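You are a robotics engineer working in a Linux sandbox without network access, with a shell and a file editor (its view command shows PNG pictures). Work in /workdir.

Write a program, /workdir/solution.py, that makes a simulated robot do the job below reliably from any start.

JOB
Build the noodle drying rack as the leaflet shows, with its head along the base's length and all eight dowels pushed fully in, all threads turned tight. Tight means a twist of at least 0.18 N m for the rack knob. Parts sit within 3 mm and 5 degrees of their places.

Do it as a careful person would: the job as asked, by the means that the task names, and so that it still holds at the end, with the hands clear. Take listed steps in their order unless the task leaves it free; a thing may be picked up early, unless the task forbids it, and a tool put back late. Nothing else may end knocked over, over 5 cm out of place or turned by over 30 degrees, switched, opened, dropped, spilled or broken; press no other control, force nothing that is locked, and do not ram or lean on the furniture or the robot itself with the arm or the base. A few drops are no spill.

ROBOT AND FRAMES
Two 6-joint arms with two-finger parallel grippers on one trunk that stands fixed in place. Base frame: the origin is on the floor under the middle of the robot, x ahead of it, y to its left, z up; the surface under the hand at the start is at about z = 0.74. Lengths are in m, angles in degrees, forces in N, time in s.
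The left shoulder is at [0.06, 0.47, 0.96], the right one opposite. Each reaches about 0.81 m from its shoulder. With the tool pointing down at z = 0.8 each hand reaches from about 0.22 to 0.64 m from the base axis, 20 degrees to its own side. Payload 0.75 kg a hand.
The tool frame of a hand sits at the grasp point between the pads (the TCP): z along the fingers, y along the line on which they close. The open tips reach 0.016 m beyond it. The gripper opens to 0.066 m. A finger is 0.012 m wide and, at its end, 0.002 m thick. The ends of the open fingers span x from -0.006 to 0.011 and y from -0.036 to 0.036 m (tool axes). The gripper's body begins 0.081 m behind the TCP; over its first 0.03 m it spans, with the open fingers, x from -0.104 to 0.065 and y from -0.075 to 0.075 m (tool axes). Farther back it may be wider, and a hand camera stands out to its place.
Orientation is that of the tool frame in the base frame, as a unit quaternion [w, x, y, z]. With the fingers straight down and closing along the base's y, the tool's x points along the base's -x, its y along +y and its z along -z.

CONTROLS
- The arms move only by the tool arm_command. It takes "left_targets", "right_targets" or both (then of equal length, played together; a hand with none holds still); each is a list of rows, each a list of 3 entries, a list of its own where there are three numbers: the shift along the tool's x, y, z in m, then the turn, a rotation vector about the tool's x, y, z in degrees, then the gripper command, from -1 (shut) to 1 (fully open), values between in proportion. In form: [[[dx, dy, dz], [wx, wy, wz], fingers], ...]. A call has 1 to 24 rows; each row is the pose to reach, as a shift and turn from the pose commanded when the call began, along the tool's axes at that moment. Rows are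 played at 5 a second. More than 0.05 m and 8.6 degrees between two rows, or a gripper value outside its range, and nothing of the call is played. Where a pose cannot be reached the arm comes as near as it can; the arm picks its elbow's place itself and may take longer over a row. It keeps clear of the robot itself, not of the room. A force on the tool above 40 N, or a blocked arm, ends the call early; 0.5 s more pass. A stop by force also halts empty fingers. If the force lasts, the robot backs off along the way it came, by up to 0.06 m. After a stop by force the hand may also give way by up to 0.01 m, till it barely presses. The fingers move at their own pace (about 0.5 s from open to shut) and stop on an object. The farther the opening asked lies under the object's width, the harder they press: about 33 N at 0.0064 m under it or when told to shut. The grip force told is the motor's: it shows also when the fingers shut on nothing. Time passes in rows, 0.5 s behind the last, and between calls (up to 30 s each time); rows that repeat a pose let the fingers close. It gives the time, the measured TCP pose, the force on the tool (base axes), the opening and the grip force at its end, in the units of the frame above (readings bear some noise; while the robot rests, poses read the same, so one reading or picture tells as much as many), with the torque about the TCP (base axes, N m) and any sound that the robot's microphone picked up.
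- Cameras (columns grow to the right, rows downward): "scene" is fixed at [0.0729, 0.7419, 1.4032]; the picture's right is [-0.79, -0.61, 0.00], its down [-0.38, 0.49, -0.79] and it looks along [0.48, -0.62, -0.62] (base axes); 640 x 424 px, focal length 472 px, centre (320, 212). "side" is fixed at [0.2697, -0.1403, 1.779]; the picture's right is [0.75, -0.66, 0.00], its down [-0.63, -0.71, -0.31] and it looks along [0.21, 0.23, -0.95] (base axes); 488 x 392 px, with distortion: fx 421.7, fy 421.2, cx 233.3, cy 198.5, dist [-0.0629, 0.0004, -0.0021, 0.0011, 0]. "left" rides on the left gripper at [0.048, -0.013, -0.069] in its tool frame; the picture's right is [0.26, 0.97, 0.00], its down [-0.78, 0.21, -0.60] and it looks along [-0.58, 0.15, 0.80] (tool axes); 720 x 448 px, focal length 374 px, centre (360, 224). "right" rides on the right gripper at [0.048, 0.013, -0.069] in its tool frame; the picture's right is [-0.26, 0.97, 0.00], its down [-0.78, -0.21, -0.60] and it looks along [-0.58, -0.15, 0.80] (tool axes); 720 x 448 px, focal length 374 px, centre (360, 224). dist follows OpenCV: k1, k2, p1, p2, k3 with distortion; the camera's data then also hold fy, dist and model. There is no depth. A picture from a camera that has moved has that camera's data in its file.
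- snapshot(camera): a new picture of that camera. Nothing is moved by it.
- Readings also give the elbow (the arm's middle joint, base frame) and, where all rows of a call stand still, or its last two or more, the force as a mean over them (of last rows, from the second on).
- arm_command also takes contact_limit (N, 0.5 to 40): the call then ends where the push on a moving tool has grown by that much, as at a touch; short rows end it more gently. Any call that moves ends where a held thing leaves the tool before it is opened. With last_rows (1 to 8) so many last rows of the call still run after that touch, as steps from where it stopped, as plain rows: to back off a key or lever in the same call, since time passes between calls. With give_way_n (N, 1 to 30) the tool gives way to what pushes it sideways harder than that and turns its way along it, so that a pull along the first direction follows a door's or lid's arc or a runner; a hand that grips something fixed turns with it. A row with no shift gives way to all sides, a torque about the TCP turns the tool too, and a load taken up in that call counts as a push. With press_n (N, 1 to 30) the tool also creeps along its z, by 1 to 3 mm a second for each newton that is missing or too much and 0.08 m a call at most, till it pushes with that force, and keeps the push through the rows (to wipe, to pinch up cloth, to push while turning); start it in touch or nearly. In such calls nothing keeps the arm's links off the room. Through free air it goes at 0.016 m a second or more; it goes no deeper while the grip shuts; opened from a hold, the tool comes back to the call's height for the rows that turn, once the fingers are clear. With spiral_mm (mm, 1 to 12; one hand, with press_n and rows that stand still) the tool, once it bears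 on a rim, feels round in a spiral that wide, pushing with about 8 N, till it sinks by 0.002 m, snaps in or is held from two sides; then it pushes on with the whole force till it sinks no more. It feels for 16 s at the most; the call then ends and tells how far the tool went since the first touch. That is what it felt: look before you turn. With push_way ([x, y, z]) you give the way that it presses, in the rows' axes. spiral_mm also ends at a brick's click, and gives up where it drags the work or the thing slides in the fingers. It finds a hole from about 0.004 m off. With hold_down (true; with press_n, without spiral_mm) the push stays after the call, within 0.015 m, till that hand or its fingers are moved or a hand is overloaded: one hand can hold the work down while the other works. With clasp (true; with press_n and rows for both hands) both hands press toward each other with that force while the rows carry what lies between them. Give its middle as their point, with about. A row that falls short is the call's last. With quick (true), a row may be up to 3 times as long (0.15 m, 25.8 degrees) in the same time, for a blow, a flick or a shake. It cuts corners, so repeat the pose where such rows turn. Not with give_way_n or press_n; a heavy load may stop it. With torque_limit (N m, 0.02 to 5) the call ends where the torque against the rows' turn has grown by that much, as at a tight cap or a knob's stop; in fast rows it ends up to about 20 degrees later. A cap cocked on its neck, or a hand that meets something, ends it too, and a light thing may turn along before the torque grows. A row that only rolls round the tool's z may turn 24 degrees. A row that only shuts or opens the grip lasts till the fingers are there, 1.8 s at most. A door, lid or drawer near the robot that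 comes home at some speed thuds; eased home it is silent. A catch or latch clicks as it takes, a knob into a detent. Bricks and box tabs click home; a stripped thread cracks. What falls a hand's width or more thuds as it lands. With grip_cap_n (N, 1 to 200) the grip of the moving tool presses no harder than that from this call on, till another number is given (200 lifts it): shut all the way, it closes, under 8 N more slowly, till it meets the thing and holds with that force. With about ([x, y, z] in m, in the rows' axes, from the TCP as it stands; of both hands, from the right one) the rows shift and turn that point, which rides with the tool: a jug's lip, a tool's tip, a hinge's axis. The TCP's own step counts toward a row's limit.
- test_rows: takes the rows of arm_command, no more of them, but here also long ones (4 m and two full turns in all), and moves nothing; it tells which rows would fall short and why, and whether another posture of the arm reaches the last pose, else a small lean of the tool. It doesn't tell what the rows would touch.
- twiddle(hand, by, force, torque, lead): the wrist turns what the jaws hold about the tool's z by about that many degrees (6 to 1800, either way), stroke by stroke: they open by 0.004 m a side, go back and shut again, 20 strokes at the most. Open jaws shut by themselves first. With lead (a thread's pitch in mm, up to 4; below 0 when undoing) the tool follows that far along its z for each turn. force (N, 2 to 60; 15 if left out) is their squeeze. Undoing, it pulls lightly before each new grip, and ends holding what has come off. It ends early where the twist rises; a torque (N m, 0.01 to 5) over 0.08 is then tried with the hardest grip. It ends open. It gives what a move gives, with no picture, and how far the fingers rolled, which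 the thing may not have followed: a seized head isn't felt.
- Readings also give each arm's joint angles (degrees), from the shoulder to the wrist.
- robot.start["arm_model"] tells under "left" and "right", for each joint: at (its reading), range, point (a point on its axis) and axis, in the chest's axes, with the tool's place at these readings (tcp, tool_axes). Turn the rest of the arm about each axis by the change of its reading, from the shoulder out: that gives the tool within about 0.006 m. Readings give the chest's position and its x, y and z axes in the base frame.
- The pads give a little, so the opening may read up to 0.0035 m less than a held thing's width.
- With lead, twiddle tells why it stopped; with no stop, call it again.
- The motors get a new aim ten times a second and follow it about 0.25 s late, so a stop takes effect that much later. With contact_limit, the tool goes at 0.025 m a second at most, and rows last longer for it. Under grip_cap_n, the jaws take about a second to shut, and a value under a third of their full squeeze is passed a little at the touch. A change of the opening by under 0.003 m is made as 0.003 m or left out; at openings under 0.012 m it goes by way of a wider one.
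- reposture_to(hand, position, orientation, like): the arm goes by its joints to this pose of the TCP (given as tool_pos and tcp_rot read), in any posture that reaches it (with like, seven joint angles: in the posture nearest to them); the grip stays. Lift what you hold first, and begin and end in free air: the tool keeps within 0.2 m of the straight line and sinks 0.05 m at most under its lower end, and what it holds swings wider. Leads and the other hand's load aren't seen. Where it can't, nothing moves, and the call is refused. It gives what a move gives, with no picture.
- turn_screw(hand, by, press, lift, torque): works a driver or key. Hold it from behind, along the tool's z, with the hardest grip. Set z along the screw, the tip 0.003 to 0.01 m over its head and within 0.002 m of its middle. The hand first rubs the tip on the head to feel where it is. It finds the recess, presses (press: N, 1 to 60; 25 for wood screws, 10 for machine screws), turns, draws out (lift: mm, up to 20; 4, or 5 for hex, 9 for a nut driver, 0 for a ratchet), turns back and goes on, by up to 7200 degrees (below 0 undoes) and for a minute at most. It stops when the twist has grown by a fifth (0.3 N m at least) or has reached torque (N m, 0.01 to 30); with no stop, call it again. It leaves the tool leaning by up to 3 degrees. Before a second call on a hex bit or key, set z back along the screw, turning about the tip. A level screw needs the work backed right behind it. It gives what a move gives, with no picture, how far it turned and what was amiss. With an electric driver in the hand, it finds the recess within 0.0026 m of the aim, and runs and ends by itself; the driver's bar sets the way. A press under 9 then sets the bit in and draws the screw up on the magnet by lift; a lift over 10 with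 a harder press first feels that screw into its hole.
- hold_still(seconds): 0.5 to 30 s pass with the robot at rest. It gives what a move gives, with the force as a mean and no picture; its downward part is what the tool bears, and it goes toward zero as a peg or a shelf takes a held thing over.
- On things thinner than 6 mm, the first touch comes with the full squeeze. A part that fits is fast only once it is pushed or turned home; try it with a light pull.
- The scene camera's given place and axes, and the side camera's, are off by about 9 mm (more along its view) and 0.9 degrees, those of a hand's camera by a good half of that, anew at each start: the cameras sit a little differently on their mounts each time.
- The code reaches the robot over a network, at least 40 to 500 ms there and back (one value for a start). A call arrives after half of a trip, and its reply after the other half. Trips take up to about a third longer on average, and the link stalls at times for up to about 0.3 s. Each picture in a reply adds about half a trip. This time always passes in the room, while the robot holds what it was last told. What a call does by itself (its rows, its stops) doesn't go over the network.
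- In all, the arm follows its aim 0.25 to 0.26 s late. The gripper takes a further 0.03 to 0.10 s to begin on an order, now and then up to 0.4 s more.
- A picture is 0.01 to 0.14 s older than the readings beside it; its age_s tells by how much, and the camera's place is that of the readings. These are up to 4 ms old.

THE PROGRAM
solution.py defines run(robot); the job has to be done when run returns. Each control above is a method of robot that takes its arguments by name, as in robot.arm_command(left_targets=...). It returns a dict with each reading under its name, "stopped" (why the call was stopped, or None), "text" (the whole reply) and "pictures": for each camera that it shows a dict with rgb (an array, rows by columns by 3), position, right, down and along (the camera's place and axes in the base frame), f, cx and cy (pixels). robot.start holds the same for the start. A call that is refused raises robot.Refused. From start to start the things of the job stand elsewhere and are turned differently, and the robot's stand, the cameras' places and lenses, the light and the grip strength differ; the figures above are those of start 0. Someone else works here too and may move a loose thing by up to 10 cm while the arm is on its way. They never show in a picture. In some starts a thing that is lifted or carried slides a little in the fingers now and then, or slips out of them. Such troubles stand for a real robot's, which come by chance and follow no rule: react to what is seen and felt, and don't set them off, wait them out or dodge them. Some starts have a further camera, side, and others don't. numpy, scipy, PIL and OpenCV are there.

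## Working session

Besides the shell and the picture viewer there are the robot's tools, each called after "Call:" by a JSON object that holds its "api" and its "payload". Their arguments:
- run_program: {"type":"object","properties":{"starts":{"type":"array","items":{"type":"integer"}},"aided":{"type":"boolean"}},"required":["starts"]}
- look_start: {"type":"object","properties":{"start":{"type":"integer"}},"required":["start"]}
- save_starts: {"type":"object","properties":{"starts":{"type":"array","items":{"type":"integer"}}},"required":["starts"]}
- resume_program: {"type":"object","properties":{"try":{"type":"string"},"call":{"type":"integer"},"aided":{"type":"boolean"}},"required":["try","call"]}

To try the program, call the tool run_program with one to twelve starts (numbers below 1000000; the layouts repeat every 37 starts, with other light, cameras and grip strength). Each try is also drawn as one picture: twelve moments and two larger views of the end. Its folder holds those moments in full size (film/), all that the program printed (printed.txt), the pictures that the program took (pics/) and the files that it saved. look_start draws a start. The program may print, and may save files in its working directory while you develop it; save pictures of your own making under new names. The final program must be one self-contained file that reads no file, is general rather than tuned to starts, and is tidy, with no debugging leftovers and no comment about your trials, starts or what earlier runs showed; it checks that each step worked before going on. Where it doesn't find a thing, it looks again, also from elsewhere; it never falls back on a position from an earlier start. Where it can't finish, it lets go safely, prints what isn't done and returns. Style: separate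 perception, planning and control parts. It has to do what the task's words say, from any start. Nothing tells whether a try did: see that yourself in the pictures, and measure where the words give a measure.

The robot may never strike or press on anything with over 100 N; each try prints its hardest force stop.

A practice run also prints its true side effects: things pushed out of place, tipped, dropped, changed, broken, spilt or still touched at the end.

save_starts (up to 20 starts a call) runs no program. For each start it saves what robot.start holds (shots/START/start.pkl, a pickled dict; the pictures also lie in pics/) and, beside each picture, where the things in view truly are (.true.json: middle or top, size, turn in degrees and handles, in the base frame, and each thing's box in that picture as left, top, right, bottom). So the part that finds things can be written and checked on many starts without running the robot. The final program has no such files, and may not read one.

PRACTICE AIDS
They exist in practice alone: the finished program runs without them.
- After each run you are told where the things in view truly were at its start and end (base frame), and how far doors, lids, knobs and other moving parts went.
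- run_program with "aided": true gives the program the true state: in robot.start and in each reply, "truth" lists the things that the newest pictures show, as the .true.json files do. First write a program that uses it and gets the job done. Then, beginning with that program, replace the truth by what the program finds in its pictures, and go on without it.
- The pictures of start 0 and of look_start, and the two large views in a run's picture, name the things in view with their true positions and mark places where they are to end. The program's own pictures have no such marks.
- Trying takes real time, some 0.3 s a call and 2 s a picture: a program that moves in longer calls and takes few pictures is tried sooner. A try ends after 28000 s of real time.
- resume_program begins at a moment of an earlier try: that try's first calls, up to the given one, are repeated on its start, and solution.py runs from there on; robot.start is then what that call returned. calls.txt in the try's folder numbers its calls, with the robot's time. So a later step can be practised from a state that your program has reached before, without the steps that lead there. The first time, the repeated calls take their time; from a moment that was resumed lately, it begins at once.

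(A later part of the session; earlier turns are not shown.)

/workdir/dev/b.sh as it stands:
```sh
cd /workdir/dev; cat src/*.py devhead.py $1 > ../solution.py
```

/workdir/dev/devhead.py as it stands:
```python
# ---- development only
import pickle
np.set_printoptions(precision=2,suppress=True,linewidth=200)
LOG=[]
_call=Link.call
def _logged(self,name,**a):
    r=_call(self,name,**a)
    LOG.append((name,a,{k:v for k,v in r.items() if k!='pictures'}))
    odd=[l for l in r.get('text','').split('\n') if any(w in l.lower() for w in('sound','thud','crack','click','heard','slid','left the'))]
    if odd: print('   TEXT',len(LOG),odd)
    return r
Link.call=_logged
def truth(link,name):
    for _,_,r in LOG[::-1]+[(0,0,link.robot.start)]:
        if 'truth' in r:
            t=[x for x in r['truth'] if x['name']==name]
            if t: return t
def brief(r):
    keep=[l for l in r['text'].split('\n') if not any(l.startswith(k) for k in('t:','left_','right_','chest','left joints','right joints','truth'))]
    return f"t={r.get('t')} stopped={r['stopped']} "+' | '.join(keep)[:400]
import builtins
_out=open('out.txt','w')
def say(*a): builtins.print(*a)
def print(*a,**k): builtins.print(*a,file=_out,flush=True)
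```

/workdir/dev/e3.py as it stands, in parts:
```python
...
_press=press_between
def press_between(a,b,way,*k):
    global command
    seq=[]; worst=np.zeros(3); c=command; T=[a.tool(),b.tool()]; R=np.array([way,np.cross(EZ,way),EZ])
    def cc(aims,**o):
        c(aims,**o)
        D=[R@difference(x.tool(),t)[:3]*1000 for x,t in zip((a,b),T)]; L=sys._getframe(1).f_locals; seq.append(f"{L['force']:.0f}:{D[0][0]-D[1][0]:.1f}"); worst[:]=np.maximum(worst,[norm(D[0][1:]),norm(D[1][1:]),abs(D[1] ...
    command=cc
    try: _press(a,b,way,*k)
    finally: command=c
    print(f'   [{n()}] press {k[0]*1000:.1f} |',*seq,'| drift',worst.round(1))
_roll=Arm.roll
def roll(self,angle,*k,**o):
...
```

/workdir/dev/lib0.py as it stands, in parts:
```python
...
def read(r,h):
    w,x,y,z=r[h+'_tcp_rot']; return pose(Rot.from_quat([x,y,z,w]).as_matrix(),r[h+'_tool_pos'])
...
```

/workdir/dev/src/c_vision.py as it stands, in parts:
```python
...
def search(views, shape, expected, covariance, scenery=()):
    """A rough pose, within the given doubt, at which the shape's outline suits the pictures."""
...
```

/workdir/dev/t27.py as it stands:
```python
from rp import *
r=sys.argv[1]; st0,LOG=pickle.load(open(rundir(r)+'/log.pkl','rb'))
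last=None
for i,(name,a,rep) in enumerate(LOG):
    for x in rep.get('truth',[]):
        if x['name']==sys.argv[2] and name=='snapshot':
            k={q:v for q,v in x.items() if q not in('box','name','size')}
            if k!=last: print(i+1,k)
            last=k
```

Call:
{"api": "run_program", "payload": {"starts": [0,37,48,50,51,43,4,6,8,10,12,15], "aided": true}}

```text
start 0: the program ran to its end; ended at 1033 s after 503 calls; force stops 0; side effects: none; picture: runs/044_start0/film.png
truly, at the start (base frame, m): rack base middle [0.478, 0.086, 0.757], turned -163.0 degrees; rack post middle [0.399, 0.37, 0.755], turned 90.0 degrees; rack head middle [0.366, -0.191, 0.755], turned 4.0 degrees; dowel middle [0.456, 0.342, 0.764], turned -88.0 degrees; dowel middle [0.494, 0.343, 0.764], turned -88.0 degrees; dowel middle [0.532, 0.345, 0.764], turned -88.0 degrees; dowel middle [0.57, 0.346, 0.764], turned -88.0 degrees; dowel middle [0.56, -0.248, 0.764], turned -60.0 degrees; dowel middle [0.594, -0.228, 0.764], turned -60.0 degrees; dowel middle [0.627, -0.209, 0.764], turned -60.0 degrees; dowel middle [0.66, -0.19, 0.764], turned -60.0 degrees; rack knob middle [0.314, 0.091, 0.753], turned 6.0 degrees; dowel rest middle [0.512, 0.344, 0.751], turned -88.0 degrees; dowel rest middle [0.61, -0.219, 0.751], turned -60.0 degrees
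truly, at the end (base frame, m): rack base middle [0.411, 0.122, 0.757], turned -117.0 degrees; rack post middle [0.411, 0.122, 0.865], turned -29.0 degrees; rack head middle [0.41, 0.122, 0.955], turned 61.0 degrees; dowel middle [0.373, 0.445, 0.746], turned 60.0 degrees; dowel middle [0.494, 0.343, 0.764], turned -88.0 degrees; dowel middle [0.532, 0.345, 0.764], turned -88.0 degrees; dowel middle [0.57, 0.346, 0.764], turned -88.0 degrees; dowel middle [0.56, -0.248, 0.764], turned -60.0 degrees; dowel middle [0.594, -0.228, 0.764], turned -60.0 degrees; dowel middle [0.627, -0.209, 0.764], turned -60.0 degrees; dowel middle [0.66, -0.19, 0.764], turned -60.0 degrees; rack knob middle [0.411, 0.122, 0.983], turned 109.0 degrees; dowel rest middle [0.512, 0.344, 0.751], turned -88.0 degrees
calls 503 real 1032 dowel 1 into the left side: the dowel did not go into its hole | dowel 1 into the left side: the dowel did not go into its hole | dowel 1 into the left side: the dowel did not go into its hole | dowel 1 into the left side: the dowel did not go into its hole | dowel 1 into the left side: the dowel did not go into its hole | dowel 1 into the left side: the dowel did not go into its hole | dowel 1 into the left side: the dowel did not go into its hole | Not done: dowel 1 into the left side and all that follows it. |

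start 37: the program ran to its end; ended at 1465 s after 558 calls; force stops 0; side effects: none; picture: runs/044_start37/film.png
truly, at the start (base frame, m): rack base middle [0.478, 0.086, 0.757], turned -163.0 degrees; rack post middle [0.399, 0.37, 0.755], turned 90.0 degrees; rack head middle [0.366, -0.191, 0.755], turned 4.0 degrees; dowel middle [0.456, 0.342, 0.764], turned -88.0 degrees; dowel middle [0.494, 0.343, 0.764], turned -88.0 degrees; dowel middle [0.532, 0.345, 0.764], turned -88.0 degrees; dowel middle [0.57, 0.346, 0.764], turned -88.0 degrees; dowel middle [0.56, -0.248, 0.764], turned -60.0 degrees; dowel middle [0.594, -0.228, 0.764], turned -60.0 degrees; dowel middle [0.627, -0.209, 0.764], turned -60.0 degrees; dowel middle [0.66, -0.19, 0.764], turned -60.0 degrees; rack knob middle [0.314, 0.091, 0.753], turned 6.0 degrees; dowel rest middle [0.512, 0.344, 0.751], turned -88.0 degrees
truly, at the end (base frame, m): rack base middle [0.385, -0.091, 0.757], turned -97.0 degrees; rack post middle [0.385, -0.091, 0.865], turned -8.0 degrees; rack head middle [0.385, -0.091, 0.955], turned -99.0 degrees; dowel middle [0.456, 0.342, 0.764], turned -88.0 degrees; dowel middle [0.494, 0.343, 0.764], turned -88.0 degrees; dowel middle [0.323, 0.144, 0.746], turned -90.0 degrees; dowel middle [0.449, 0.147, 0.746], turned -92.0 degrees; dowel middle [0.56, -0.248, 0.764], turned -60.0 degrees; dowel middle [0.594, -0.228, 0.764], turned -60.0 degrees; dowel middle [0.627, -0.209, 0.764], turned -60.0 degrees; dowel middle [0.66, -0.19, 0.764], turned -60.0 degrees; rack knob middle [0.385, -0.091, 0.983], turned 87.0 degrees; dowel rest middle [0.512, 0.344, 0.751], turned -88.0 degrees
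calls 558 real 1243 dowel 1 into the left side: dropped on purpose | dowel 1 into the left side: dropped on purpose | dowel 1 into the left side: the dowel did not go into its hole | dowel 1 into the left side: the dowel did not go into its hole | dowel 1 into the left side: the dowel did not go into its hole | dowel 1 into the left side: the dowel did not go into its hole | dowel 1 into the left side: the dowel did not go into its hole | Not done: dowel 1 into the left side and all that follows it. |

start 48: the program ran to its end; ended at 1344 s after 561 calls; force stops 0; side effects: none; picture: runs/044_start48/film.png
truly, at the start (base frame, m): rack base middle [0.561, 0.003, 0.757], turned -174.0 degrees; rack post middle [0.349, 0.211, 0.755], turned 76.0 degrees; rack head middle [0.386, -0.194, 0.755], turned 156.0 degrees; dowel middle [0.452, 0.252, 0.764], turned -103.0 degrees; dowel middle [0.489, 0.244, 0.764], turned -103.0 degrees; dowel middle [0.526, 0.235, 0.764], turned -103.0 degrees; dowel middle [0.563, 0.227, 0.764], turned -103.0 degrees; dowel middle [0.494, -0.313, 0.764], turned -95.0 degrees; dowel middle [0.534, -0.317, 0.764], turned -95.0 degrees; dowel middle [0.572, -0.32, 0.764], turned -95.0 degrees; dowel middle [0.609, -0.324, 0.764], turned -95.0 degrees; rack knob middle [0.317, -0.044, 0.753], turned -123.0 degrees; dowel rest middle [0.506, 0.24, 0.751], turned -103.0 degrees; dowel rest middle [0.552, -0.318, 0.751], turned -95.0 degrees
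truly, at the end (base frame, m): rack base middle [0.375, -0.074, 0.757], turned -101.0 degrees; rack post middle [0.375, -0.074, 0.865], turned -11.0 degrees; rack head middle [0.375, -0.074, 0.955], turned 79.0 degrees; dowel middle [0.37, 0.117, 0.746], turned -29.0 degrees; dowel middle [0.49, 0.244, 0.764], turned -103.0 degrees; dowel middle [0.527, 0.235, 0.764], turned -103.0 degrees; dowel middle [0.564, 0.227, 0.764], turned -103.0 degrees; dowel middle [0.494, -0.313, 0.764], turned -95.0 degrees; dowel middle [0.534, -0.317, 0.764], turned -95.0 degrees; dowel middle [0.572, -0.32, 0.764], turned -95.0 degrees; dowel middle [0.609, -0.324, 0.764], turned -95.0 degrees; rack knob middle [0.375, -0.074, 0.983], turned 127.0 degrees
calls 561 real 1216 dowel 1 into the left side: dropped on purpose | dowel 1 into the left side: the dowel did not go into its hole | dowel 1 into the left side: the dowel did not go into its hole | dowel 1 into the left side: the dowel did not go into its hole | dowel 1 into the left side: the dowel did not go into its hole | dowel 1 into the left side: the dowel did not go into its hole | dowel 1 into the left side: the dowel did not go into its hole | Not done: dowel 1 into the left side and all that follows it. |

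start 50: the program ran to its end; ended at 1284 s after 510 calls; force stops 0; side effects: none; picture: runs/044_start50/film.png
truly, at the start (base frame, m): rack base middle [0.442, -0.041, 0.757], turned -177.0 degrees; rack post middle [0.298, 0.216, 0.755], turned 96.0 degrees; rack head middle [0.318, -0.368, 0.755], turned 172.0 degrees; dowel middle [0.396, 0.338, 0.764], turned -108.0 degrees; dowel middle [0.432, 0.326, 0.764], turned -108.0 degrees; dowel middle [0.468, 0.314, 0.764], turned -108.0 degrees; dowel middle [0.505, 0.303, 0.764], turned -108.0 degrees; dowel middle [0.449, -0.314, 0.764], turned -85.0 degrees; dowel middle [0.489, -0.31, 0.764], turned -85.0 degrees; dowel middle [0.527, -0.307, 0.764], turned -85.0 degrees; dowel middle [0.565, -0.304, 0.764], turned -85.0 degrees; rack knob middle [0.587, 0.009, 0.753], turned 81.0 degrees; dowel rest middle [0.45, 0.32, 0.751], turned -108.0 degrees
truly, at the end (base frame, m): rack base middle [0.37, -0.082, 0.757], turned 119.0 degrees; rack post middle [0.37, -0.082, 0.865], turned -151.0 degrees; rack head middle [0.37, -0.082, 0.955], turned 119.0 degrees; dowel middle [0.395, 0.338, 0.764], turned -108.0 degrees; dowel middle [0.431, 0.326, 0.764], turned -108.0 degrees; dowel middle [0.325, 0.093, 0.746], turned 30.0 degrees; dowel middle [0.504, 0.303, 0.764], turned -108.0 degrees; dowel middle [0.449, -0.314, 0.764], turned -85.0 degrees; dowel middle [0.489, -0.31, 0.764], turned -85.0 degrees; dowel middle [0.527, -0.307, 0.764], turned -85.0 degrees; dowel middle [0.565, -0.304, 0.764], turned -85.0 degrees; rack knob middle [0.37, -0.082, 0.983], turned 11.0 degrees; dowel rest middle [0.449, 0.321, 0.751], turned -108.0 degrees
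calls 510 real 1165 dowel 1 into the left side: the dowel did not go into its hole | dowel 1 into the left side: the dowel did not go into its hole | dowel 1 into the left side: the dowel did not go into its hole | dowel 1 into the left side: the dowel did not go into its hole | dowel 1 into the left side: the dowel did not go into its hole | dowel 1 into the left side: the dowel did not go into its hole | dowel 1 into the left side: the dowel did not go into its hole | Not done: dowel 1 into the left side and all that follows it. |

start 51: the program ran to its end; ended at 1154 s after 497 calls; force stops 0; side effects: none; picture: runs/044_start51/film.png
truly, at the start (base frame, m): rack base middle [0.484, 0.012, 0.757], turned -69.0 degrees; rack post middle [0.351, 0.256, 0.755], turned 86.0 degrees; rack head middle [0.419, -0.287, 0.755], turned -179.0 degrees; dowel middle [0.467, 0.345, 0.764], turned -96.0 degrees; dowel middle [0.505, 0.34, 0.764], turned -96.0 degrees; dowel middle [0.542, 0.336, 0.764], turned -96.0 degrees; dowel middle [0.58, 0.332, 0.764], turned -96.0 degrees; dowel middle [0.549, -0.259, 0.764], turned -95.0 degrees; dowel middle [0.589, -0.262, 0.764], turned -95.0 degrees; dowel middle [0.626, -0.266, 0.764], turned -95.0 degrees; dowel middle [0.664, -0.27, 0.764], turned -95.0 degrees; rack knob middle [0.576, 0.167, 0.753], turned -94.0 degrees; dowel rest middle [0.523, 0.338, 0.751], turned -96.0 degrees; dowel rest middle [0.607, -0.264, 0.751], turned -95.0 degrees
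truly, at the end (base frame, m): rack base middle [0.394, -0.067, 0.757], turned -80.0 degrees; rack post middle [0.393, -0.067, 0.865], turned -81.0 degrees; rack head middle [0.393, -0.067, 0.955], turned 99.0 degrees; dowel middle [0.298, 0.148, 0.746], turned -91.0 degrees; dowel middle [0.504, 0.34, 0.764], turned -97.0 degrees; dowel middle [0.543, 0.336, 0.764], turned -97.0 degrees; dowel middle [0.58, 0.331, 0.764], turned -97.0 degrees; dowel middle [0.549, -0.259, 0.764], turned -95.0 degrees; dowel middle [0.589, -0.262, 0.764], turned -95.0 degrees; dowel middle [0.626, -0.266, 0.764], turned -95.0 degrees; dowel middle [0.664, -0.27, 0.764], turned -95.0 degrees; rack knob middle [0.393, -0.067, 0.983], turned -149.0 degrees; dowel rest middle [0.523, 0.338, 0.751], turned -97.0 degrees
calls 497 real 1051 dowel 1 into the left side: dropped on purpose | dowel 1 into the left side: the dowel did not go into its hole | dowel 1 into the left side: the dowel did not go into its hole | dowel 1 into the left side: the dowel did not go into its hole | dowel 1 into the left side: the dowel did not go into its hole | dowel 1 into the left side: the dowel did not go into its hole | dowel 1 into the left side: the dowel did not go into its hole | Not done: dowel 1 into the left side and all that follows it. |

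start 43: the program ran to its end; ended at 1040 s after 479 calls; force stops 0; side effects: none; picture: runs/044_start43/film.png
truly, at the start (base frame, m): rack base middle [0.474, -0.012, 0.757], turned 58.0 degrees; rack post middle [0.295, 0.234, 0.755], turned 83.0 degrees; rack head middle [0.329, -0.265, 0.755], turned 0.0 degrees; dowel middle [0.441, 0.269, 0.764], turned -60.0 degrees; dowel middle [0.474, 0.288, 0.764], turned -60.0 degrees; dowel middle [0.507, 0.307, 0.764], turned -60.0 degrees; dowel middle [0.54, 0.327, 0.764], turned -60.0 degrees; dowel middle [0.474, -0.262, 0.764], turned -88.0 degrees; dowel middle [0.514, -0.261, 0.764], turned -88.0 degrees; dowel middle [0.552, -0.259, 0.764], turned -88.0 degrees; dowel middle [0.59, -0.258, 0.764], turned -88.0 degrees; rack knob middle [0.426, 0.155, 0.753], turned 132.0 degrees; dowel rest middle [0.49, 0.297, 0.751], turned -60.0 degrees; dowel rest middle [0.532, -0.26, 0.751], turned -88.0 degrees
truly, at the end (base frame, m): rack base middle [0.35, -0.038, 0.757], turned 79.0 degrees; rack post middle [0.35, -0.038, 0.865], turned -12.0 degrees; rack head middle [0.35, -0.038, 0.955], turned -102.0 degrees; dowel middle [0.441, 0.269, 0.764], turned -60.0 degrees; dowel middle [0.474, 0.288, 0.764], turned -60.0 degrees; dowel middle [0.325, 0.148, 0.746], turned 0.0 degrees; dowel middle [0.54, 0.327, 0.764], turned -60.0 degrees; dowel middle [0.474, -0.262, 0.764], turned -88.0 degrees; dowel middle [0.514, -0.261, 0.764], turned -88.0 degrees; dowel middle [0.552, -0.259, 0.764], turned -88.0 degrees; dowel middle [0.59, -0.258, 0.764], turned -88.0 degrees; rack knob middle [0.35, -0.038, 0.983], turned 136.0 degrees
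calls 479 real 991 dowel 1 into the left side: the dowel did not go into its hole | dowel 1 into the left side: the dowel did not go into its hole | dowel 1 into the left side: the dowel did not go into its hole | dowel 1 into the left side: the dowel did not go into its hole | dowel 1 into the left side: the dowel did not go into its hole | dowel 1 into the left side: the dowel did not go into its hole | dowel 1 into the left side: the dowel did not go into its hole | Not done: dowel 1 into the left side and all that follows it. |

start 4: the program ran to its end; ended at 1268 s after 498 calls; force stops 0; side effects: none; picture: runs/044_start4/film.png
truly, at the start (base frame, m): rack base middle [0.52, 0.002, 0.757], turned 33.0 degrees; rack post middle [0.343, 0.262, 0.755], turned 81.0 degrees; rack head middle [0.332, -0.27, 0.755], turned 4.0 degrees; dowel middle [0.452, 0.374, 0.764], turned -120.0 degrees; dowel middle [0.485, 0.355, 0.764], turned -120.0 degrees; dowel middle [0.517, 0.336, 0.764], turned -120.0 degrees; dowel middle [0.55, 0.316, 0.764], turned -120.0 degrees; dowel middle [0.432, -0.285, 0.764], turned -84.0 degrees; dowel middle [0.471, -0.281, 0.764], turned -84.0 degrees; dowel middle [0.509, -0.276, 0.764], turned -84.0 degrees; dowel middle [0.547, -0.272, 0.764], turned -84.0 degrees; rack knob middle [0.315, 0.002, 0.753], turned 169.0 degrees; dowel rest middle [0.5, 0.346, 0.751], turned -120.0 degrees; dowel rest middle [0.489, -0.279, 0.751], turned -84.0 degrees; leaflet middle [0.79, 0.112, 0.873], turned -91.0 degrees
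truly, at the end (base frame, m): rack base middle [0.358, -0.047, 0.757], turned 79.0 degrees; rack post middle [0.359, -0.047, 0.865], turned -12.0 degrees; rack head middle [0.36, -0.048, 0.955], turned 78.0 degrees; dowel middle [0.452, 0.374, 0.764], turned -120.0 degrees; dowel middle [0.485, 0.355, 0.764], turned -120.0 degrees; dowel middle [0.331, 0.12, 0.746], turned 180.0 degrees; dowel middle [0.551, 0.316, 0.764], turned -120.0 degrees; dowel middle [0.432, -0.285, 0.764], turned -84.0 degrees; dowel middle [0.471, -0.281, 0.764], turned -84.0 degrees; dowel middle [0.509, -0.276, 0.764], turned -84.0 degrees; dowel middle [0.547, -0.272, 0.764], turned -84.0 degrees; rack knob middle [0.36, -0.047, 0.983], turned 57.0 degrees; dowel rest middle [0.501, 0.345, 0.751], turned -120.0 degrees
calls 498 real 1122 dowel 1 into the left side: the dowel did not go into its hole | dowel 1 into the left side: the dowel did not go into its hole | dowel 1 into the left side: the dowel did not go into its hole | dowel 1 into the left side: the dowel did not go into its hole | dowel 1 into the left side: the dowel did not go into its hole | dowel 1 into the left side: the dowel did not go into its hole | dowel 1 into the left side: the dowel did not go into its hole | Not done: dowel 1 into the left side and all that follows it. |

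start 6: the program ran to its end; ended at 1037 s after 480 calls; force stops 0; side effects: none; picture: runs/044_start6/film.png
truly, at the start (base frame, m): rack base middle [0.474, -0.013, 0.757], turned 58.0 degrees; rack post middle [0.295, 0.234, 0.755], turned 83.0 degrees; rack head middle [0.329, -0.265, 0.755], turned 0.0 degrees; dowel middle [0.441, 0.269, 0.764], turned -60.0 degrees; dowel middle [0.474, 0.288, 0.764], turned -60.0 degrees; dowel middle [0.507, 0.307, 0.764], turned -60.0 degrees; dowel middle [0.54, 0.327, 0.764], turned -60.0 degrees; dowel middle [0.474, -0.262, 0.764], turned -88.0 degrees; dowel middle [0.514, -0.261, 0.764], turned -88.0 degrees; dowel middle [0.552, -0.259, 0.764], turned -88.0 degrees; dowel middle [0.59, -0.258, 0.764], turned -88.0 degrees; rack knob middle [0.426, 0.155, 0.753], turned 132.0 degrees; dowel rest middle [0.49, 0.297, 0.751], turned -60.0 degrees; dowel rest middle [0.532, -0.26, 0.751], turned -88.0 degrees
truly, at the end (base frame, m): rack base middle [0.35, -0.039, 0.757], turned 79.0 degrees; rack post middle [0.35, -0.039, 0.865], turned -11.0 degrees; rack head middle [0.35, -0.039, 0.955], turned -101.0 degrees; dowel middle [0.326, 0.149, 0.746], turned 0.0 degrees; dowel middle [0.475, 0.288, 0.764], turned -60.0 degrees; dowel middle [0.507, 0.307, 0.764], turned -60.0 degrees; dowel middle [0.54, 0.327, 0.764], turned -60.0 degrees; dowel middle [0.474, -0.262, 0.764], turned -88.0 degrees; dowel middle [0.514, -0.261, 0.764], turned -88.0 degrees; dowel middle [0.552, -0.259, 0.764], turned -88.0 degrees; dowel middle [0.59, -0.258, 0.764], turned -88.0 degrees; rack knob middle [0.35, -0.039, 0.983], turned 29.0 degrees
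calls 480 real 979 dowel 1 into the left side: the dowel did not go into its hole | dowel 1 into the left side: the dowel did not go into its hole | dowel 1 into the left side: the dowel did not go into its hole | dowel 1 into the left side: the dowel did not go into its hole | dowel 1 into the left side: the dowel did not go into its hole | dowel 1 into the left side: the dowel did not go into its hole | dowel 1 into the left side: the dowel did not go into its hole | Not done: dowel 1 into the left side and all that follows it. |

start 8: the program ran to its end; ended at 1142 s after 495 calls; force stops 0; side effects: none; picture: runs/044_start8/film.png
truly, at the start (base frame, m): rack base middle [0.504, -0.038, 0.757], turned 50.0 degrees; rack post middle [0.295, 0.274, 0.755], turned 103.0 degrees; rack head middle [0.352, -0.376, 0.755], turned -14.0 degrees; dowel middle [0.579, 0.291, 0.764], turned -106.0 degrees; dowel middle [0.616, 0.281, 0.764], turned -106.0 degrees; dowel middle [0.652, 0.27, 0.764], turned -106.0 degrees; dowel middle [0.689, 0.26, 0.764], turned -106.0 degrees; dowel middle [0.475, -0.31, 0.764], turned -105.0 degrees; dowel middle [0.513, -0.32, 0.764], turned -105.0 degrees; dowel middle [0.549, -0.33, 0.764], turned -105.0 degrees; dowel middle [0.586, -0.34, 0.764], turned -105.0 degrees; rack knob middle [0.326, -0.202, 0.753], turned 63.0 degrees; dowel rest middle [0.633, 0.276, 0.751], turned -106.0 degrees; dowel rest middle [0.53, -0.325, 0.751], turned -105.0 degrees
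truly, at the end (base frame, m): rack base middle [0.35, -0.068, 0.757], turned 80.0 degrees; rack post middle [0.35, -0.068, 0.865], turned -11.0 degrees; rack head middle [0.35, -0.068, 0.955], turned -102.0 degrees; dowel middle [0.579, 0.291, 0.764], turned -106.0 degrees; dowel middle [0.616, 0.281, 0.764], turned -106.0 degrees; dowel middle [0.652, 0.27, 0.764], turned -106.0 degrees; dowel middle [0.323, 0.12, 0.746], turned 150.0 degrees; dowel middle [0.475, -0.31, 0.764], turned -105.0 degrees; dowel middle [0.513, -0.32, 0.764], turned -105.0 degrees; dowel middle [0.549, -0.33, 0.764], turned -105.0 degrees; dowel middle [0.586, -0.34, 0.764], turned -105.0 degrees; rack knob middle [0.35, -0.068, 0.983], turned -6.0 degrees
calls 495 real 1089 dowel 1 into the left side: the dowel did not go into its hole | dowel 1 into the left side: the dowel did not go into its hole | dowel 1 into the left side: the dowel did not go into its hole | dowel 1 into the left side: the dowel did not go into its hole | dowel 1 into the left side: the dowel did not go into its hole | dowel 1 into the left side: the dowel did not go into its hole | dowel 1 into the left side: the dowel did not go into its hole | Not done: dowel 1 into the left side and all that follows it. |

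start 10: the program ran to its end; ended at 1094 s after 514 calls; force stops 0; side effects: none; picture: runs/044_start10/film.png
truly, at the start (base frame, m): rack base middle [0.56, -0.041, 0.757], turned 16.0 degrees; rack post middle [0.424, 0.233, 0.755], turned 91.0 degrees; rack head middle [0.398, -0.329, 0.755], turned 1.0 degrees; dowel middle [0.495, 0.213, 0.764], turned -89.0 degrees; dowel middle [0.533, 0.214, 0.764], turned -89.0 degrees; dowel middle [0.571, 0.215, 0.764], turned -89.0 degrees; dowel middle [0.609, 0.216, 0.764], turned -89.0 degrees; dowel middle [0.486, -0.436, 0.764], turned -76.0 degrees; dowel middle [0.525, -0.426, 0.764], turned -76.0 degrees; dowel middle [0.562, -0.416, 0.764], turned -76.0 degrees; dowel middle [0.598, -0.407, 0.764], turned -76.0 degrees; rack knob middle [0.486, -0.263, 0.753], turned -158.0 degrees; dowel rest middle [0.551, 0.215, 0.751], turned -89.0 degrees; dowel rest middle [0.542, -0.421, 0.751], turned -76.0 degrees
truly, at the end (base frame, m): rack base middle [0.386, -0.067, 0.757], turned 80.0 degrees; rack post middle [0.386, -0.067, 0.865], turned -11.0 degrees; rack head middle [0.386, -0.067, 0.955], turned -101.0 degrees; dowel middle [0.434, 0.144, 0.746], turned -93.0 degrees; dowel middle [0.534, 0.214, 0.764], turned -89.0 degrees; dowel middle [0.572, 0.215, 0.764], turned -89.0 degrees; dowel middle [0.33, 0.176, 0.746], turned -90.0 degrees; dowel middle [0.486, -0.436, 0.764], turned -76.0 degrees; dowel middle [0.525, -0.426, 0.764], turned -76.0 degrees; dowel middle [0.562, -0.416, 0.764], turned -76.0 degrees; dowel middle [0.598, -0.407, 0.764], turned -76.0 degrees; rack knob middle [0.386, -0.067, 0.983], turned 171.0 degrees; dowel rest middle [0.542, -0.421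, 0.751], turned -76.0 degrees
calls 514 real 1047 dowel 1 into the left side: dropped on purpose | dowel 1 into the left side: the dowel did not go into its hole | dowel 1 into the left side: the dowel did not go into its hole | dowel 1 into the left side: the dowel did not go into its hole | dowel 1 into the left side: the dowel did not go into its hole | dowel 1 into the left side: the dowel did not go into its hole | dowel 1 into the left side: the dowel did not go into its hole | Not done: dowel 1 into the left side and all that follows it. |

start 12: the program ran to its end; ended at 1379 s after 590 calls; force stops 0; side effects: none; picture: runs/044_start12/film.png
truly, at the start (base frame, m): rack base middle [0.591, 0.068, 0.757], turned -1.0 degrees; rack post middle [0.397, 0.237, 0.755], turned 86.0 degrees; rack head middle [0.375, -0.162, 0.755], turned 174.0 degrees; dowel middle [0.486, 0.325, 0.764], turned -89.0 degrees; dowel middle [0.524, 0.325, 0.764], turned -89.0 degrees; dowel middle [0.562, 0.326, 0.764], turned -89.0 degrees; dowel middle [0.6, 0.326, 0.764], turned -89.0 degrees; dowel middle [0.497, -0.173, 0.764], turned -118.0 degrees; dowel middle [0.532, -0.192, 0.764], turned -118.0 degrees; dowel middle [0.566, -0.21, 0.764], turned -118.0 degrees; dowel middle [0.599, -0.227, 0.764], turned -118.0 degrees; rack knob middle [0.361, 0.029, 0.753], turned -67.0 degrees; dowel rest middle [0.542, 0.326, 0.751], turned -89.0 degrees; dowel rest middle [0.548, -0.2, 0.751], turned -118.0 degrees
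truly, at the end (base frame, m): rack base middle [0.379, -0.044, 0.757], turned -89.0 degrees; rack post middle [0.379, -0.044, 0.865], turned -91.0 degrees; rack head middle [0.379, -0.044, 0.955], turned 89.0 degrees; dowel middle [0.486, 0.325, 0.764], turned -89.0 degrees; dowel middle [0.524, 0.325, 0.764], turned -89.0 degrees; dowel middle [0.562, 0.326, 0.764], turned -89.0 degrees; dowel middle [0.373, 0.114, 0.746], turned 0.0 degrees; dowel middle [0.497, -0.173, 0.764], turned -118.0 degrees; dowel middle [0.532, -0.192, 0.764], turned -118.0 degrees; dowel middle [0.566, -0.21, 0.764], turned -118.0 degrees; dowel middle [0.599, -0.227, 0.764], turned -118.0 degrees; rack knob middle [0.379, -0.044, 0.983], turned -134.0 degrees
calls 590 real 1237 dowel 1 into the left side: the dowel did not go into its hole | dowel 1 into the left side: the dowel did not go into its hole | dowel 1 into the left side: the dowel did not go into its hole | dowel 1 into the left side: the dowel did not go into its hole | dowel 1 into the left side: the dowel did not go into its hole | dowel 1 into the left side: the dowel did not go into its hole | dowel 1 into the left side: the dowel did not go into its hole | Not done: dowel 1 into the left side and all that follows it. |

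start 15: the program ran to its end; ended at 1612 s after 722 calls; force stops 0; side effects: none; picture: runs/044_start15/film.png
truly, at the start (base frame, m): rack base middle [0.575, 0.033, 0.757], turned 40.0 degrees; rack post middle [0.392, 0.314, 0.755], turned 78.0 degrees; rack head middle [0.415, -0.247, 0.755], turned -11.0 degrees; dowel middle [0.559, 0.332, 0.764], turned -73.0 degrees; dowel middle [0.596, 0.344, 0.764], turned -73.0 degrees; dowel middle [0.632, 0.355, 0.764], turned -73.0 degrees; dowel middle [0.668, 0.367, 0.764], turned -73.0 degrees; dowel middle [0.561, -0.244, 0.764], turned -120.0 degrees; dowel middle [0.595, -0.263, 0.764], turned -120.0 degrees; dowel middle [0.628, -0.282, 0.764], turned -120.0 degrees; dowel middle [0.661, -0.301, 0.764], turned -120.0 degrees; rack knob middle [0.4, 0.137, 0.753], turned 20.0 degrees; dowel rest middle [0.613, 0.349, 0.751], turned -73.0 degrees
truly, at the end (base frame, m): rack base middle [0.445, -0.106, 0.757], turned 96.0 degrees; rack post middle [0.445, -0.106, 0.865], turned 6.0 degrees; rack head middle [0.445, -0.106, 0.955], turned -84.0 degrees; dowel middle [0.432, 0.053, 0.746], turned -2.0 degrees; dowel middle [0.596, 0.344, 0.764], turned -73.0 degrees; dowel middle [0.632, 0.355, 0.764], turned -73.0 degrees; dowel middle [0.669, 0.367, 0.764], turned -73.0 degrees; dowel middle [0.561, -0.244, 0.764], turned -120.0 degrees; dowel middle [0.595, -0.263, 0.764], turned -120.0 degrees; dowel middle [0.628, -0.282, 0.764], turned -120.0 degrees; dowel middle [0.661, -0.301, 0.764], turned -120.0 degrees; rack knob middle [0.445, -0.106, 0.983], turned -56.0 degrees
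calls 722 real 1341 dowel 1 into the left side: dropped on purpose | dowel 1 into the left side: the dowel did not go into its hole | dowel 1 into the left side: the dowel did not go into its hole | dowel 1 into the left side: the dowel did not go into its hole | dowel 1 into the left side: the dowel did not go into its hole | dowel 1 into the left side: the dowel did not go into its hole | dowel 1 into the left side: the dowel did not go into its hole | Not done: dowel 1 into the left side and all that follows it. |
```

```bash
cd /workdir/dev; grep -h "\] press" ../runs/044_start6/out.txt | cut -c1-170; python - <<'EOF'
s=open('e3.py').read()
s=s.replace("    try: _press(a,b,way,*k)\n","    try: res=_press(a,b,way,*k)\n").replace("'| drift',worst.round(1))\n","'| drift',worst.round(1)); return res\n")
open('e3.py','w').write(s)
EOF
grep -n "res" e3.py | grep _press; sh b.sh e3.py
python - <<'EOF'
import re,glob
for f in sorted(glob.glob('/workdir/runs/044_start*/out.txt')):
    L=open(f).read().split('\n'); out=[]
    for a,b in zip(L,L[1:]):
        if '] present' in b:
            m=re.search(r'deg (post|head|knob|dowel) (\d+)/(\d+)x(\d+)/(\d+).*?(relerr.*)?$',a); k=re.search(r'\[(\d+)-(\d+)',b)
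            out.append(f"{m[1][0]}{m[4]}/{m[5]}:{int(k[2])-int(k[1])}")
    print(f.split('/')[3],*out, [l[:60] for l in L if l and l[0] not in ' =' and 'dowel 1' not in l])
EOF
grep -h "wiggle" ../runs/044_*/out.txt | wc -l; grep -h "wiggle" ../runs/043_*/out.txt | wc -l
```

```text
   [322] press 18.2 | 3:2.2 3:4.0 3:6.1 3:9.4 3:12.9 3:17.0 3:19.8 3:20.0 6:20.2 9:20.2 12:20.1 12:20.0 | drift [1.5 1.4 1.2]
   [348] press 17.3 | 3:2.9 3:6.1 3:9.8 3:13.9 3:18.1 3:18.4 6:18.6 9:18.8 12:18.9 12:18.4 | drift [1.8 2.2 1.2]
   [375] press 16.0 | 3:2.8 3:5.5 3:9.0 3:12.6 3:16.4 3:16.6 6:16.6 9:16.7 12:16.7 12:16.7 | drift [1.5 1.6 0.9]
   [400] press 16.1 | 3:3.0 3:5.9 3:9.8 3:14.0 3:17.9 3:18.2 6:18.3 9:18.8 12:18.7 12:18.3 | drift [2.2 2.4 1.3]
   [418] press 21.3 | 3:0.0 6:0.2 9:0.4 9:-0.0 | drift [0.8 0.5 0.7]
   [445] press 18.0 | 3:1.8 3:4.9 3:8.4 3:11.5 3:15.5 3:19.2 3:19.8 6:19.8 9:19.9 12:20.0 12:19.5 | drift [1.9 1.2 1.1]
   [470] press 17.0 | 3:3.4 3:7.2 3:10.3 3:14.0 3:17.5 3:18.3 6:18.3 9:18.3 12:18.1 12:18.2 | drift [1.7 1.4 1.4]
81:_press=press_between
89:    try: res=_press(a,b,way,*k)
044_start0 p9/9:8 h245/253:6 k98/104:6 d11/11:5 d5/5:4 d7/7:4 d6/6:4 d6/6:4 d5/5:4 d7/7:4 []
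044_start10 p28/29:12 h238/239:7 k92/109:8 d20/20:4 d20/20:4 d19/19:4 d19/19:4 d21/21:4 d23/24:4 []
044_start12 p20/24:9 h242/251:7 k103/117:7 d19/19:4 d19/19:4 d19/19:4 d20/20:4 d18/19:4 d20/20:4 d18/20:4 []
044_start15 p25/28:8 h226/235:7 k112/131:7 d12/12:4 d12/12:4 d12/12:4 d12/12:4 d12/12:4 d12/12:4 ['the base within reach: the right hand does not get to its pl', 'the base within reach: the base does not get to its place']
044_start37 p14/14:8 h220/222:7 k113/152:7 d19/21:4 d20/21:4 d24/24:4 d16/18:4 d16/16:4 ['the knob onto the stud: the knob is not where it was']
044_start4 p17/18:8 h214/231:6 k92/111:6 d11/12:5 d13/13:4 d14/14:4 d13/14:4 d12/14:4 d11/12:4 d15/15:4 []
044_start43 p14/15:13 h246/247:8 k107/121:6 d13/13:4 d16/16:4 d16/16:4 d15/16:4 d17/17:4 d15/15:4 d16/17:4 []
044_start48 p14/28:10 p13/13:11 h227/227:8 k98/102:7 d22/24:4 d23/25:4 d25/25:4 d27/27:4 d28/28:4 d24/24:4 ['the post into the base: the post did not go in', 'the post into the base: the base is not where it was']
044_start50 p12/14:13 h205/212:6 k105/143:7 d15/15:4 d14/17:4 d14/15:4 d16/16:4 d17/18:4 d18/19:4 d27/27:4 []
044_start51 p7/19:12 h208/213:7 k99/128:8 d15/16:4 d16/19:4 d16/16:4 d12/15:4 d16/17:4 d17/17:4 []
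044_start6 p10/10:12 h239/243:7 k85/115:6 d16/16:4 d12/12:4 d13/13:4 d12/12:4 d12/12:4 d13/14:4 d19/19:4 []
044_start8 p19/23:12 h232/237:7 k91/112:8 d25/25:4 d24/24:4 d23/24:4 d25/25:4 d26/26:4 d25/26:4 d25/26:4 []
8
4
```

```bash
cd /workdir/dev; sed -n '/== 2 /,/== 3 /p' ../runs/044_start48/out.txt | cut -c1-230; sed -n '/== 3 /,/== 4 /p' ../runs/044_start15/out.txt | cut -c1-230; python t27.py 44:48 'rack base' | head -8
```

```text
== 2 the post into the base call 56 t=153.4 real 181
   [59] measure post 45/45x7/7 d=[ 0.7 -1.7  0.6] 0.2deg
   [61] measure post 64/64x5/5 d=[-0.1  0.   0.4] 0.3deg
   [67] measure post 37/39x5/5 d=[-0.4  0.   0.2] 0.2deg
   [56-69] take post left cost 1.7 gap 0.0294
   [71] jump [ 38.  32.  88. -28.   9. -18.] [ 35.  35.  80. -34.  -5.  -8.] off [ 0.3  0.4  1.   1.7  0.8 -1.7] 1.3
   [77] jump [ 36.  40.  83.  50.   9. -81.] [ 40.  34.  89.  48.  -6. -75.] off [-0.3  2.9 -0.2 -1.6  0.7  1.6] 1.3
   [79] measure base 158/241x31/75 d=[ 1.   0.2 -1.7] 0.4deg post 219/250x14/28 d=[ 0.  -0.3  3.4] 0.7deg relerr [0.1 0.2 4.4]
   [69-79] present [49.44  0.48]
      wiggle 0.002 sank 0.2
      wiggle 0.004 sank 0.2
      wiggle 0.006 sank 0.6
   [84-88] advance want 19 got [29.69  1.5 ]
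the post into the base: the post did not go in
   [95] jump [ 39.  33. 104.  -6.  -6. -28.] [ 38.  35.  93.   7.   9. -43.] off [ 0.3  0.2  0.9 -0.8 -0.1  0.8] 1.3
   [97] measure base 113/247x28/81 d=[-6.1 -1.9 -3.3] 3.2deg post 225/236x10/10 d=[-0.3 -0.4 -4.1] 0.9deg
the post into the base: the base is not where it was
   [99] jump [ 15.  28.  77. -45.  -7.  35.] [ 12.  17.  81. -39.   8.  31.] off [ 0.2  3.   0.1 -1.8 -0.2  1.8] 1.3
   [109] find_missing: still {} [('base', 0.548, -0.045, 0.757, 93)]
   [111] jump [ 15.  22.  76. -40.   8.  33.] [ 19.  28.  70. -48.  -5.  40.] off [ 0.   0.4  1.1  3.2  0.8 -3.4] 1.2
   [118] jump [ 27.  36.  92.  14.   9. -58.] [ 29.  31.  96.   1.  -6. -44.] off [-0.2  2.7 -0.3  1.3  1.  -1.2] 1.3
   [120] measure base 236/236x73/73 d=[0.9 0.9 0.9] 0.2deg post 169/176x13/13 d=[ 0.5  0.2 -0.6] 0.9deg relerr [ 0.2 -0.3  0.5]
   [109-120] present [43.52  0.71]
   [126-127] advance want 19 got [21.01  1.16]
   [127-128] advance want -3 got [0.47 1.58]
   [133] measure base 89/98x27/33 d=[-0.4 -1.3 -0.5] 0.2deg post 151/158x6/7 d=[-0.6  0.8 -1.1] 0.3deg relerr [ 0.6  0.4 -0.2]
   [133-133] inspect [-0.17  0.94]
== 3 the base within reach call 133 t=357.7 real 360
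== 3 the base within reach call 88 t=233.5 real 251
   [90] jump [ 18.  19. 105.  -5. -10.  -2.] [ 14.  11. 104.  -5.   2.  -1.] off [ 0.2  2.4  0.3  2.7 -0.  -2.9] 1.1
   [93] measure head 97/97x20/20 d=[ 0.5 -0.2  0.6] 0.1deg
   [96] measure head 99/99x20/20 d=[-0.   0.1  0.4] 0.1deg
   [98] measure head 85/85x8/8 d=[-0.3 -0.4  0.3] 0.1deg
   [88-100] take head right cost 0.7 gap 0.0516
   [88-107] set_aside head [ 0.43 -0.36  0.76]
   [109] jump [ 28.  27. 100.   3.   8.  38.] [32. 28. 96.  6. -7. 22.] off [-0.1  0.4  0.9  1.1  0.4 -1.3] 1.2
   [111] measure post 60/65x6/7 d=[1.8 1.2 1.4] 0.3deg base 25/26x15/15 d=[-0.2  0.5 -0.1] 0.1deg relerr [-2.  -0.7 -1.5]
the base within reach: the right hand does not get to its place
   [125] jump [36. 28. 97.  8. -7. -6.] [29. 18. 99.  8.  8. -6.] off [ 0.2  2.5 -0.1  0.5 -0.6 -0.2] 1.2
   [134] find_missing: still {} [('post', 0.57, 0.042, 0.865, -49), ('base', 0.57, 0.042, 0.757, -49)]
   [138] jump [31. 22. 98. 11.  6. -9.] [37. 28. 97. 10. -8. -7.] off [-0.2  0.2  0.8 -0.4  0.7  0.4] 1.1
   [140] measure post 60/67x8/13 d=[ 1.3 -0.4 -0.1] 0.5deg base 40/40x26/26 d=[-0.1 -0.1 -0.1] 0.4deg relerr [-1.4  0.2 -0.1]
   [142] measure post 62/67x7/7 d=[1.7 0.8 1.3] 0.3deg base 37/38x21/22 d=[-0.1 -0.2 -0.2] 0.1deg relerr [-1.9 -0.8 -1.5]
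   drag end [1.08 0.03 2.34] [('rack base', [0.444, -0.097, 0.757], 75.0, 0), ('rack post', [0.443, -0.097, 0.866], -14.0, 0)]
   [157] jump [  8.  13. 110. -52.  -7.  22.] [  5.   5. 108. -44.   7.  19.] off [ 0.1  2.1  0.9 -1.3 -0.7  1.2] 1.1
   [164] measure base 289/308x111/125 d=[-1.5  0.1  1.5] 0.3deg post 79/79x12/12 d=[-2.2  0.   2.2] 0.8deg relerr [ 0.  -0.1  0.6]
   [134-164] slide base right [ 0.44 -0.1 ] -> [ 0.44 -0.09] -14
   [167] jump [ 28.  30.  89. -42.   7.  78.] [ 26.  27.  97. -48.  -7.  65.] off [ 0.2  2.3 -0.3 -0.9  0.9  1.2] 1.1
   [169] measure post 98/105x6/7 d=[0.7 1.2 1. ] 0.2deg base 53/53x28/28 d=[-0.2 -0.2 -0.4] 0.1deg relerr [-0.9 -1.4 -1.3]
   drag end [-0.74  1.    0.55] [('rack base', [0.443, -0.107, 0.757], 81.0, 0), ('rack post', [0.443, -0.107, 0.865], -8.0, 0)]
   [186] jump [  9.  13. 108. -60.  -7.  29.] [  6.   6. 106. -51.   8.  25.] off [ 0.1  2.2  1.  -2.  -0.4  1.9] 1.1
   [191] measure base 317/331x144/151 d=[-0.7  0.4  0.7] 0.1deg post 151/152x27/28 d=[-0.7  0.4  1.4] 0.5deg relerr [ 0.3 -0.2  0.6]
   [164-191] slide base right [ 0.44 -0.1 ] -> [ 0.44 -0.1 ] -8
   [193] jump [ 43.   1. 127. -66.   8.  94.] [ 33.   1. 135. -75.  -7.  77.] off [ 0.3  0.2 -0.4 -1.5  0.7  1.8] 1.1
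   [195] measure post 59/63x5/7 d=[2.  1.5 1.1] 0.3deg base 61/61x29/29 d=[ 0.6 -0.8 -0.4] 0.1deg relerr [-1.3 -2.4 -1.6]
   drag end [-0.1   0.54  0.72] [('rack base', [0.443, -0.107, 0.757], 82.0, 0), ('rack post', [0.443, -0.107, 0.865], -7.0, 0)]
   [211] jump [  9.  14. 106. -58.  -8.  26.] [  6.   6. 106. -52.   7.  26.] off [ 0.2  2.2  0.5  0.2  0.  -0.5] 1.1
   [216] measure base 307/311x122/126 d=[-1.2 -0.3  1.1] 0.4deg post 123/126x29/32 d=[-1.8 -0.7  1.2] 1.5deg relerr [0.1 0.2 0.1]
   [191-216] slide base right [ 0.44 -0.1 ] -> [ 0.44 -0.1 ] -7
   [219] jump [ 16.  16.  90. -44.   2.  27.] [ 20.  22.  86. -51. -10.  31.] off [-0.1  0.3  0.9  1.4  0.6 -1.5] 1.0
   [221] measure post 99/112x5/7 d=[-2.5  3.6  0.5] 0.5deg base 37/37x20/20 d=[-2.2 -0.  -1. ] 0.4deg relerr [ 0.3 -3.6 -1.5]
   [223] measure post 96/107x4/7 d=[ 0.1 -0.1 -0.6] 0.7deg base 36/37x21/21 d=[-0.3  0.2 -0.5] 0.9deg relerr [-1.   0.3  0.1]
   drag end [-0.01 -0.3   0.45] [('rack base', [0.447, -0.107, 0.757], 89.0, 0), ('rack post', [0.447, -0.107, 0.865], 1.0, 0)]
   [237] jump [ 29.  25.  94. -39. -10.  23.] [ 23.  17.  95. -34.   3.  19.] off [ 0.3  2.5  0.2 -1.1  0.2  1. ] 1.2
   [242] measure base 316/336x149/162 d=[-1.9  1.1  1.2] 0.4deg post 166/166x32/32 d=[-2.  1.  2.] 0.7deg relerr [ 0.9 -0.2  0.7]
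   [216-242] slide base left [ 0.44 -0.1 ] -> [ 0.44 -0.1 ] 0
   [244] jump [ 51.  32.  71. -44.   4.  67.] [ 45.  31.  73. -58. -10.  66.] off [ 0.2  0.7  0.5  2.6  0.5 -2.2] 1.2
   [246] measure post 63/67x5/7 d=[-1.8  0.7  1.2] 0.7deg base 30/30x16/16 d=[-1.8 -0.3 -0.8] 0.3deg relerr [ 0.  -0.9 -2. ]
   drag end [-0.01  0.58  0.16] [('rack base', [0.447, -0.105, 0.757], 92.0, 0), ('rack post', [0.447, -0.105, 0.865], 3.0, 0)]
   [263] jump [ 28.  25.  94. -41. -10.  25.] [ 23.  17.  95. -34.   2.  20.] off [ 0.2  2.6  0.1 -2.  -0.1  1.6] 1.1
   [268] measure base 342/343x170/170 d=[-1.6  1.7  1.4] 0.3deg post 139/143x17/17 d=[-2.3  2.4  2.3] 1.0deg relerr [-0.9  0.4  1. ]
   [242-268] slide base left [ 0.44 -0.1 ] -> [ 0.44 -0.1 ] 3
   [270] jump [ 61.  25. 101. -41.   4.  33.] [ 56.  26. 101. -52. -11.  43.] off [ 0.1  0.3  0.5 -2.6  0.8  2.8] 1.2
   [272] measure post 103/111x7/8 d=[-3.1  2.6 -0.1] 1.2deg base 25/25x13/13 d=[-2.2 -0.4 -0.9] 0.5deg relerr [ 0.9 -3.  -0.8]
   [274] measure post 64/66x7/7 d=[ 0.2 -0.   0.5] 0.2deg base 24/24x13/13 d=[-0.6 -0.6  0.4] 1.1deg relerr [-1.4 -0.6 -0.1]
   drag end [-0.18 -0.07  0.36] [('rack base', [0.447, -0.106, 0.757], 93.0, 0), ('rack post', [0.447, -0.105, 0.865], 4.0, 0)]
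   [290] jump [ 28.  26.  94. -39. -11.  23.] [ 23.  17.  95. -34.   3.  20.] off [ 0.3  2.5 -0.1 -2.  -0.   2. ] 1.1
   [296] measure base 301/313x137/139 d=[0.1 2.5 2.5] 0.4deg post 128/136x17/20 d=[1.9 1.4 2.3] 0.8deg relerr [ 0.8 -1.3 -0.3]
   [268-296] slide base left [ 0.44 -0.1 ] -> [ 0.44 -0.1 ] 4
the base within reach: the base does not get to its place
   [299] jump [ 40.  44.  69. -31.   4.  33.] [ 40.  41.  73. -41. -10.  36.] off [ 0.1  3.  -0.1  1.3  0.3 -1.3] 1.1
   [301] measure post 104/107x5/7 d=[-4.7  2.3 -2.7] 1.9deg base 0/25x0/15 d=[-0.2  0.2 -0.4] 0.1deg relerr [ 4.5 -2.1  2.2]
   drag end [-0.68 -0.36  0.61] [('rack base', [0.448, -0.106, 0.757], 94.0, 0), ('rack post', [0.448, -0.106, 0.865], 5.0, 0)]
   [324] jump [ 29.  25.  94. -37. -10.  21.] [ 22.  16.  95. -32.   4.  19.] off [ 0.2  2.6  0.1 -2.3 -0.5  2.1] 1.2
   [329] measure base 282/285x153/156 d=[-1.   0.5  1.5] 0.8deg post 155/160x23/24 d=[-1.9  1.5  2.4] 2.3deg relerr [-0.3  0.1  0.9]
   [296-329] slide base left [ 0.44 -0.1 ] -> [ 0.44 -0.1 ] 5
   [333] jump [ 35.  -3. 110.  50.   7. -30.] [ 42.  -1. 110.  64.  -7. -40.] off [-0.3  0.1 -0.2  0.3  0.9 -0.3] 1.1
   [335] measure post 104/105x6/7 d=[-0.7  0.2 -0.4] 0.2deg base 49/49x21/21 d=[-0.2  0.3 -0.4] 0.1deg relerr [0.5 0.1 0. ]
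   drag end [-0.59  1.08  0.02] [('rack base', [0.445, -0.106, 0.757], 96.0, 0), ('rack post', [0.445, -0.106, 0.865], 7.0, 0)]
   [353] jump [ 45.  -2. 115.  63.  -7. -38.] [ 37.  -6. 113.  52.   7. -31.] off [ 0.2  1.9  1.   1.8 -0.2 -1.6] 1.1
   [358] measure base 279/329x134/141 d=[-0.6  0.   1.1] 0.3deg post 144/148x21/24 d=[-0.5  0.2  1.5] 0.4deg relerr [0.6 0.4 0.5]
   [329-358] slide base right [ 0.44 -0.1 ] -> [ 0.44 -0.1 ] 7
== 4 the head onto the post call 358 t=859.0 real 677
6 {'centre': [0.561, 0.003, 0.757], 'yaw': -174.0, 'tilt': 0, 'foot_top_z': [0.74, 0.774]}
79 {'centre': [0.543, -0.047, 0.757], 'yaw': -177.0, 'tilt': 0, 'foot_top_z': [0.74, 0.774]}
189 {'centre': [0.457, -0.05, 0.757], 'yaw': -146.0, 'tilt': 0, 'foot_top_z': [0.74, 0.774]}
206 {'centre': [0.375, -0.074, 0.757], 'yaw': -101.0, 'tilt': 0, 'foot_top_z': [0.74, 0.774]}
```

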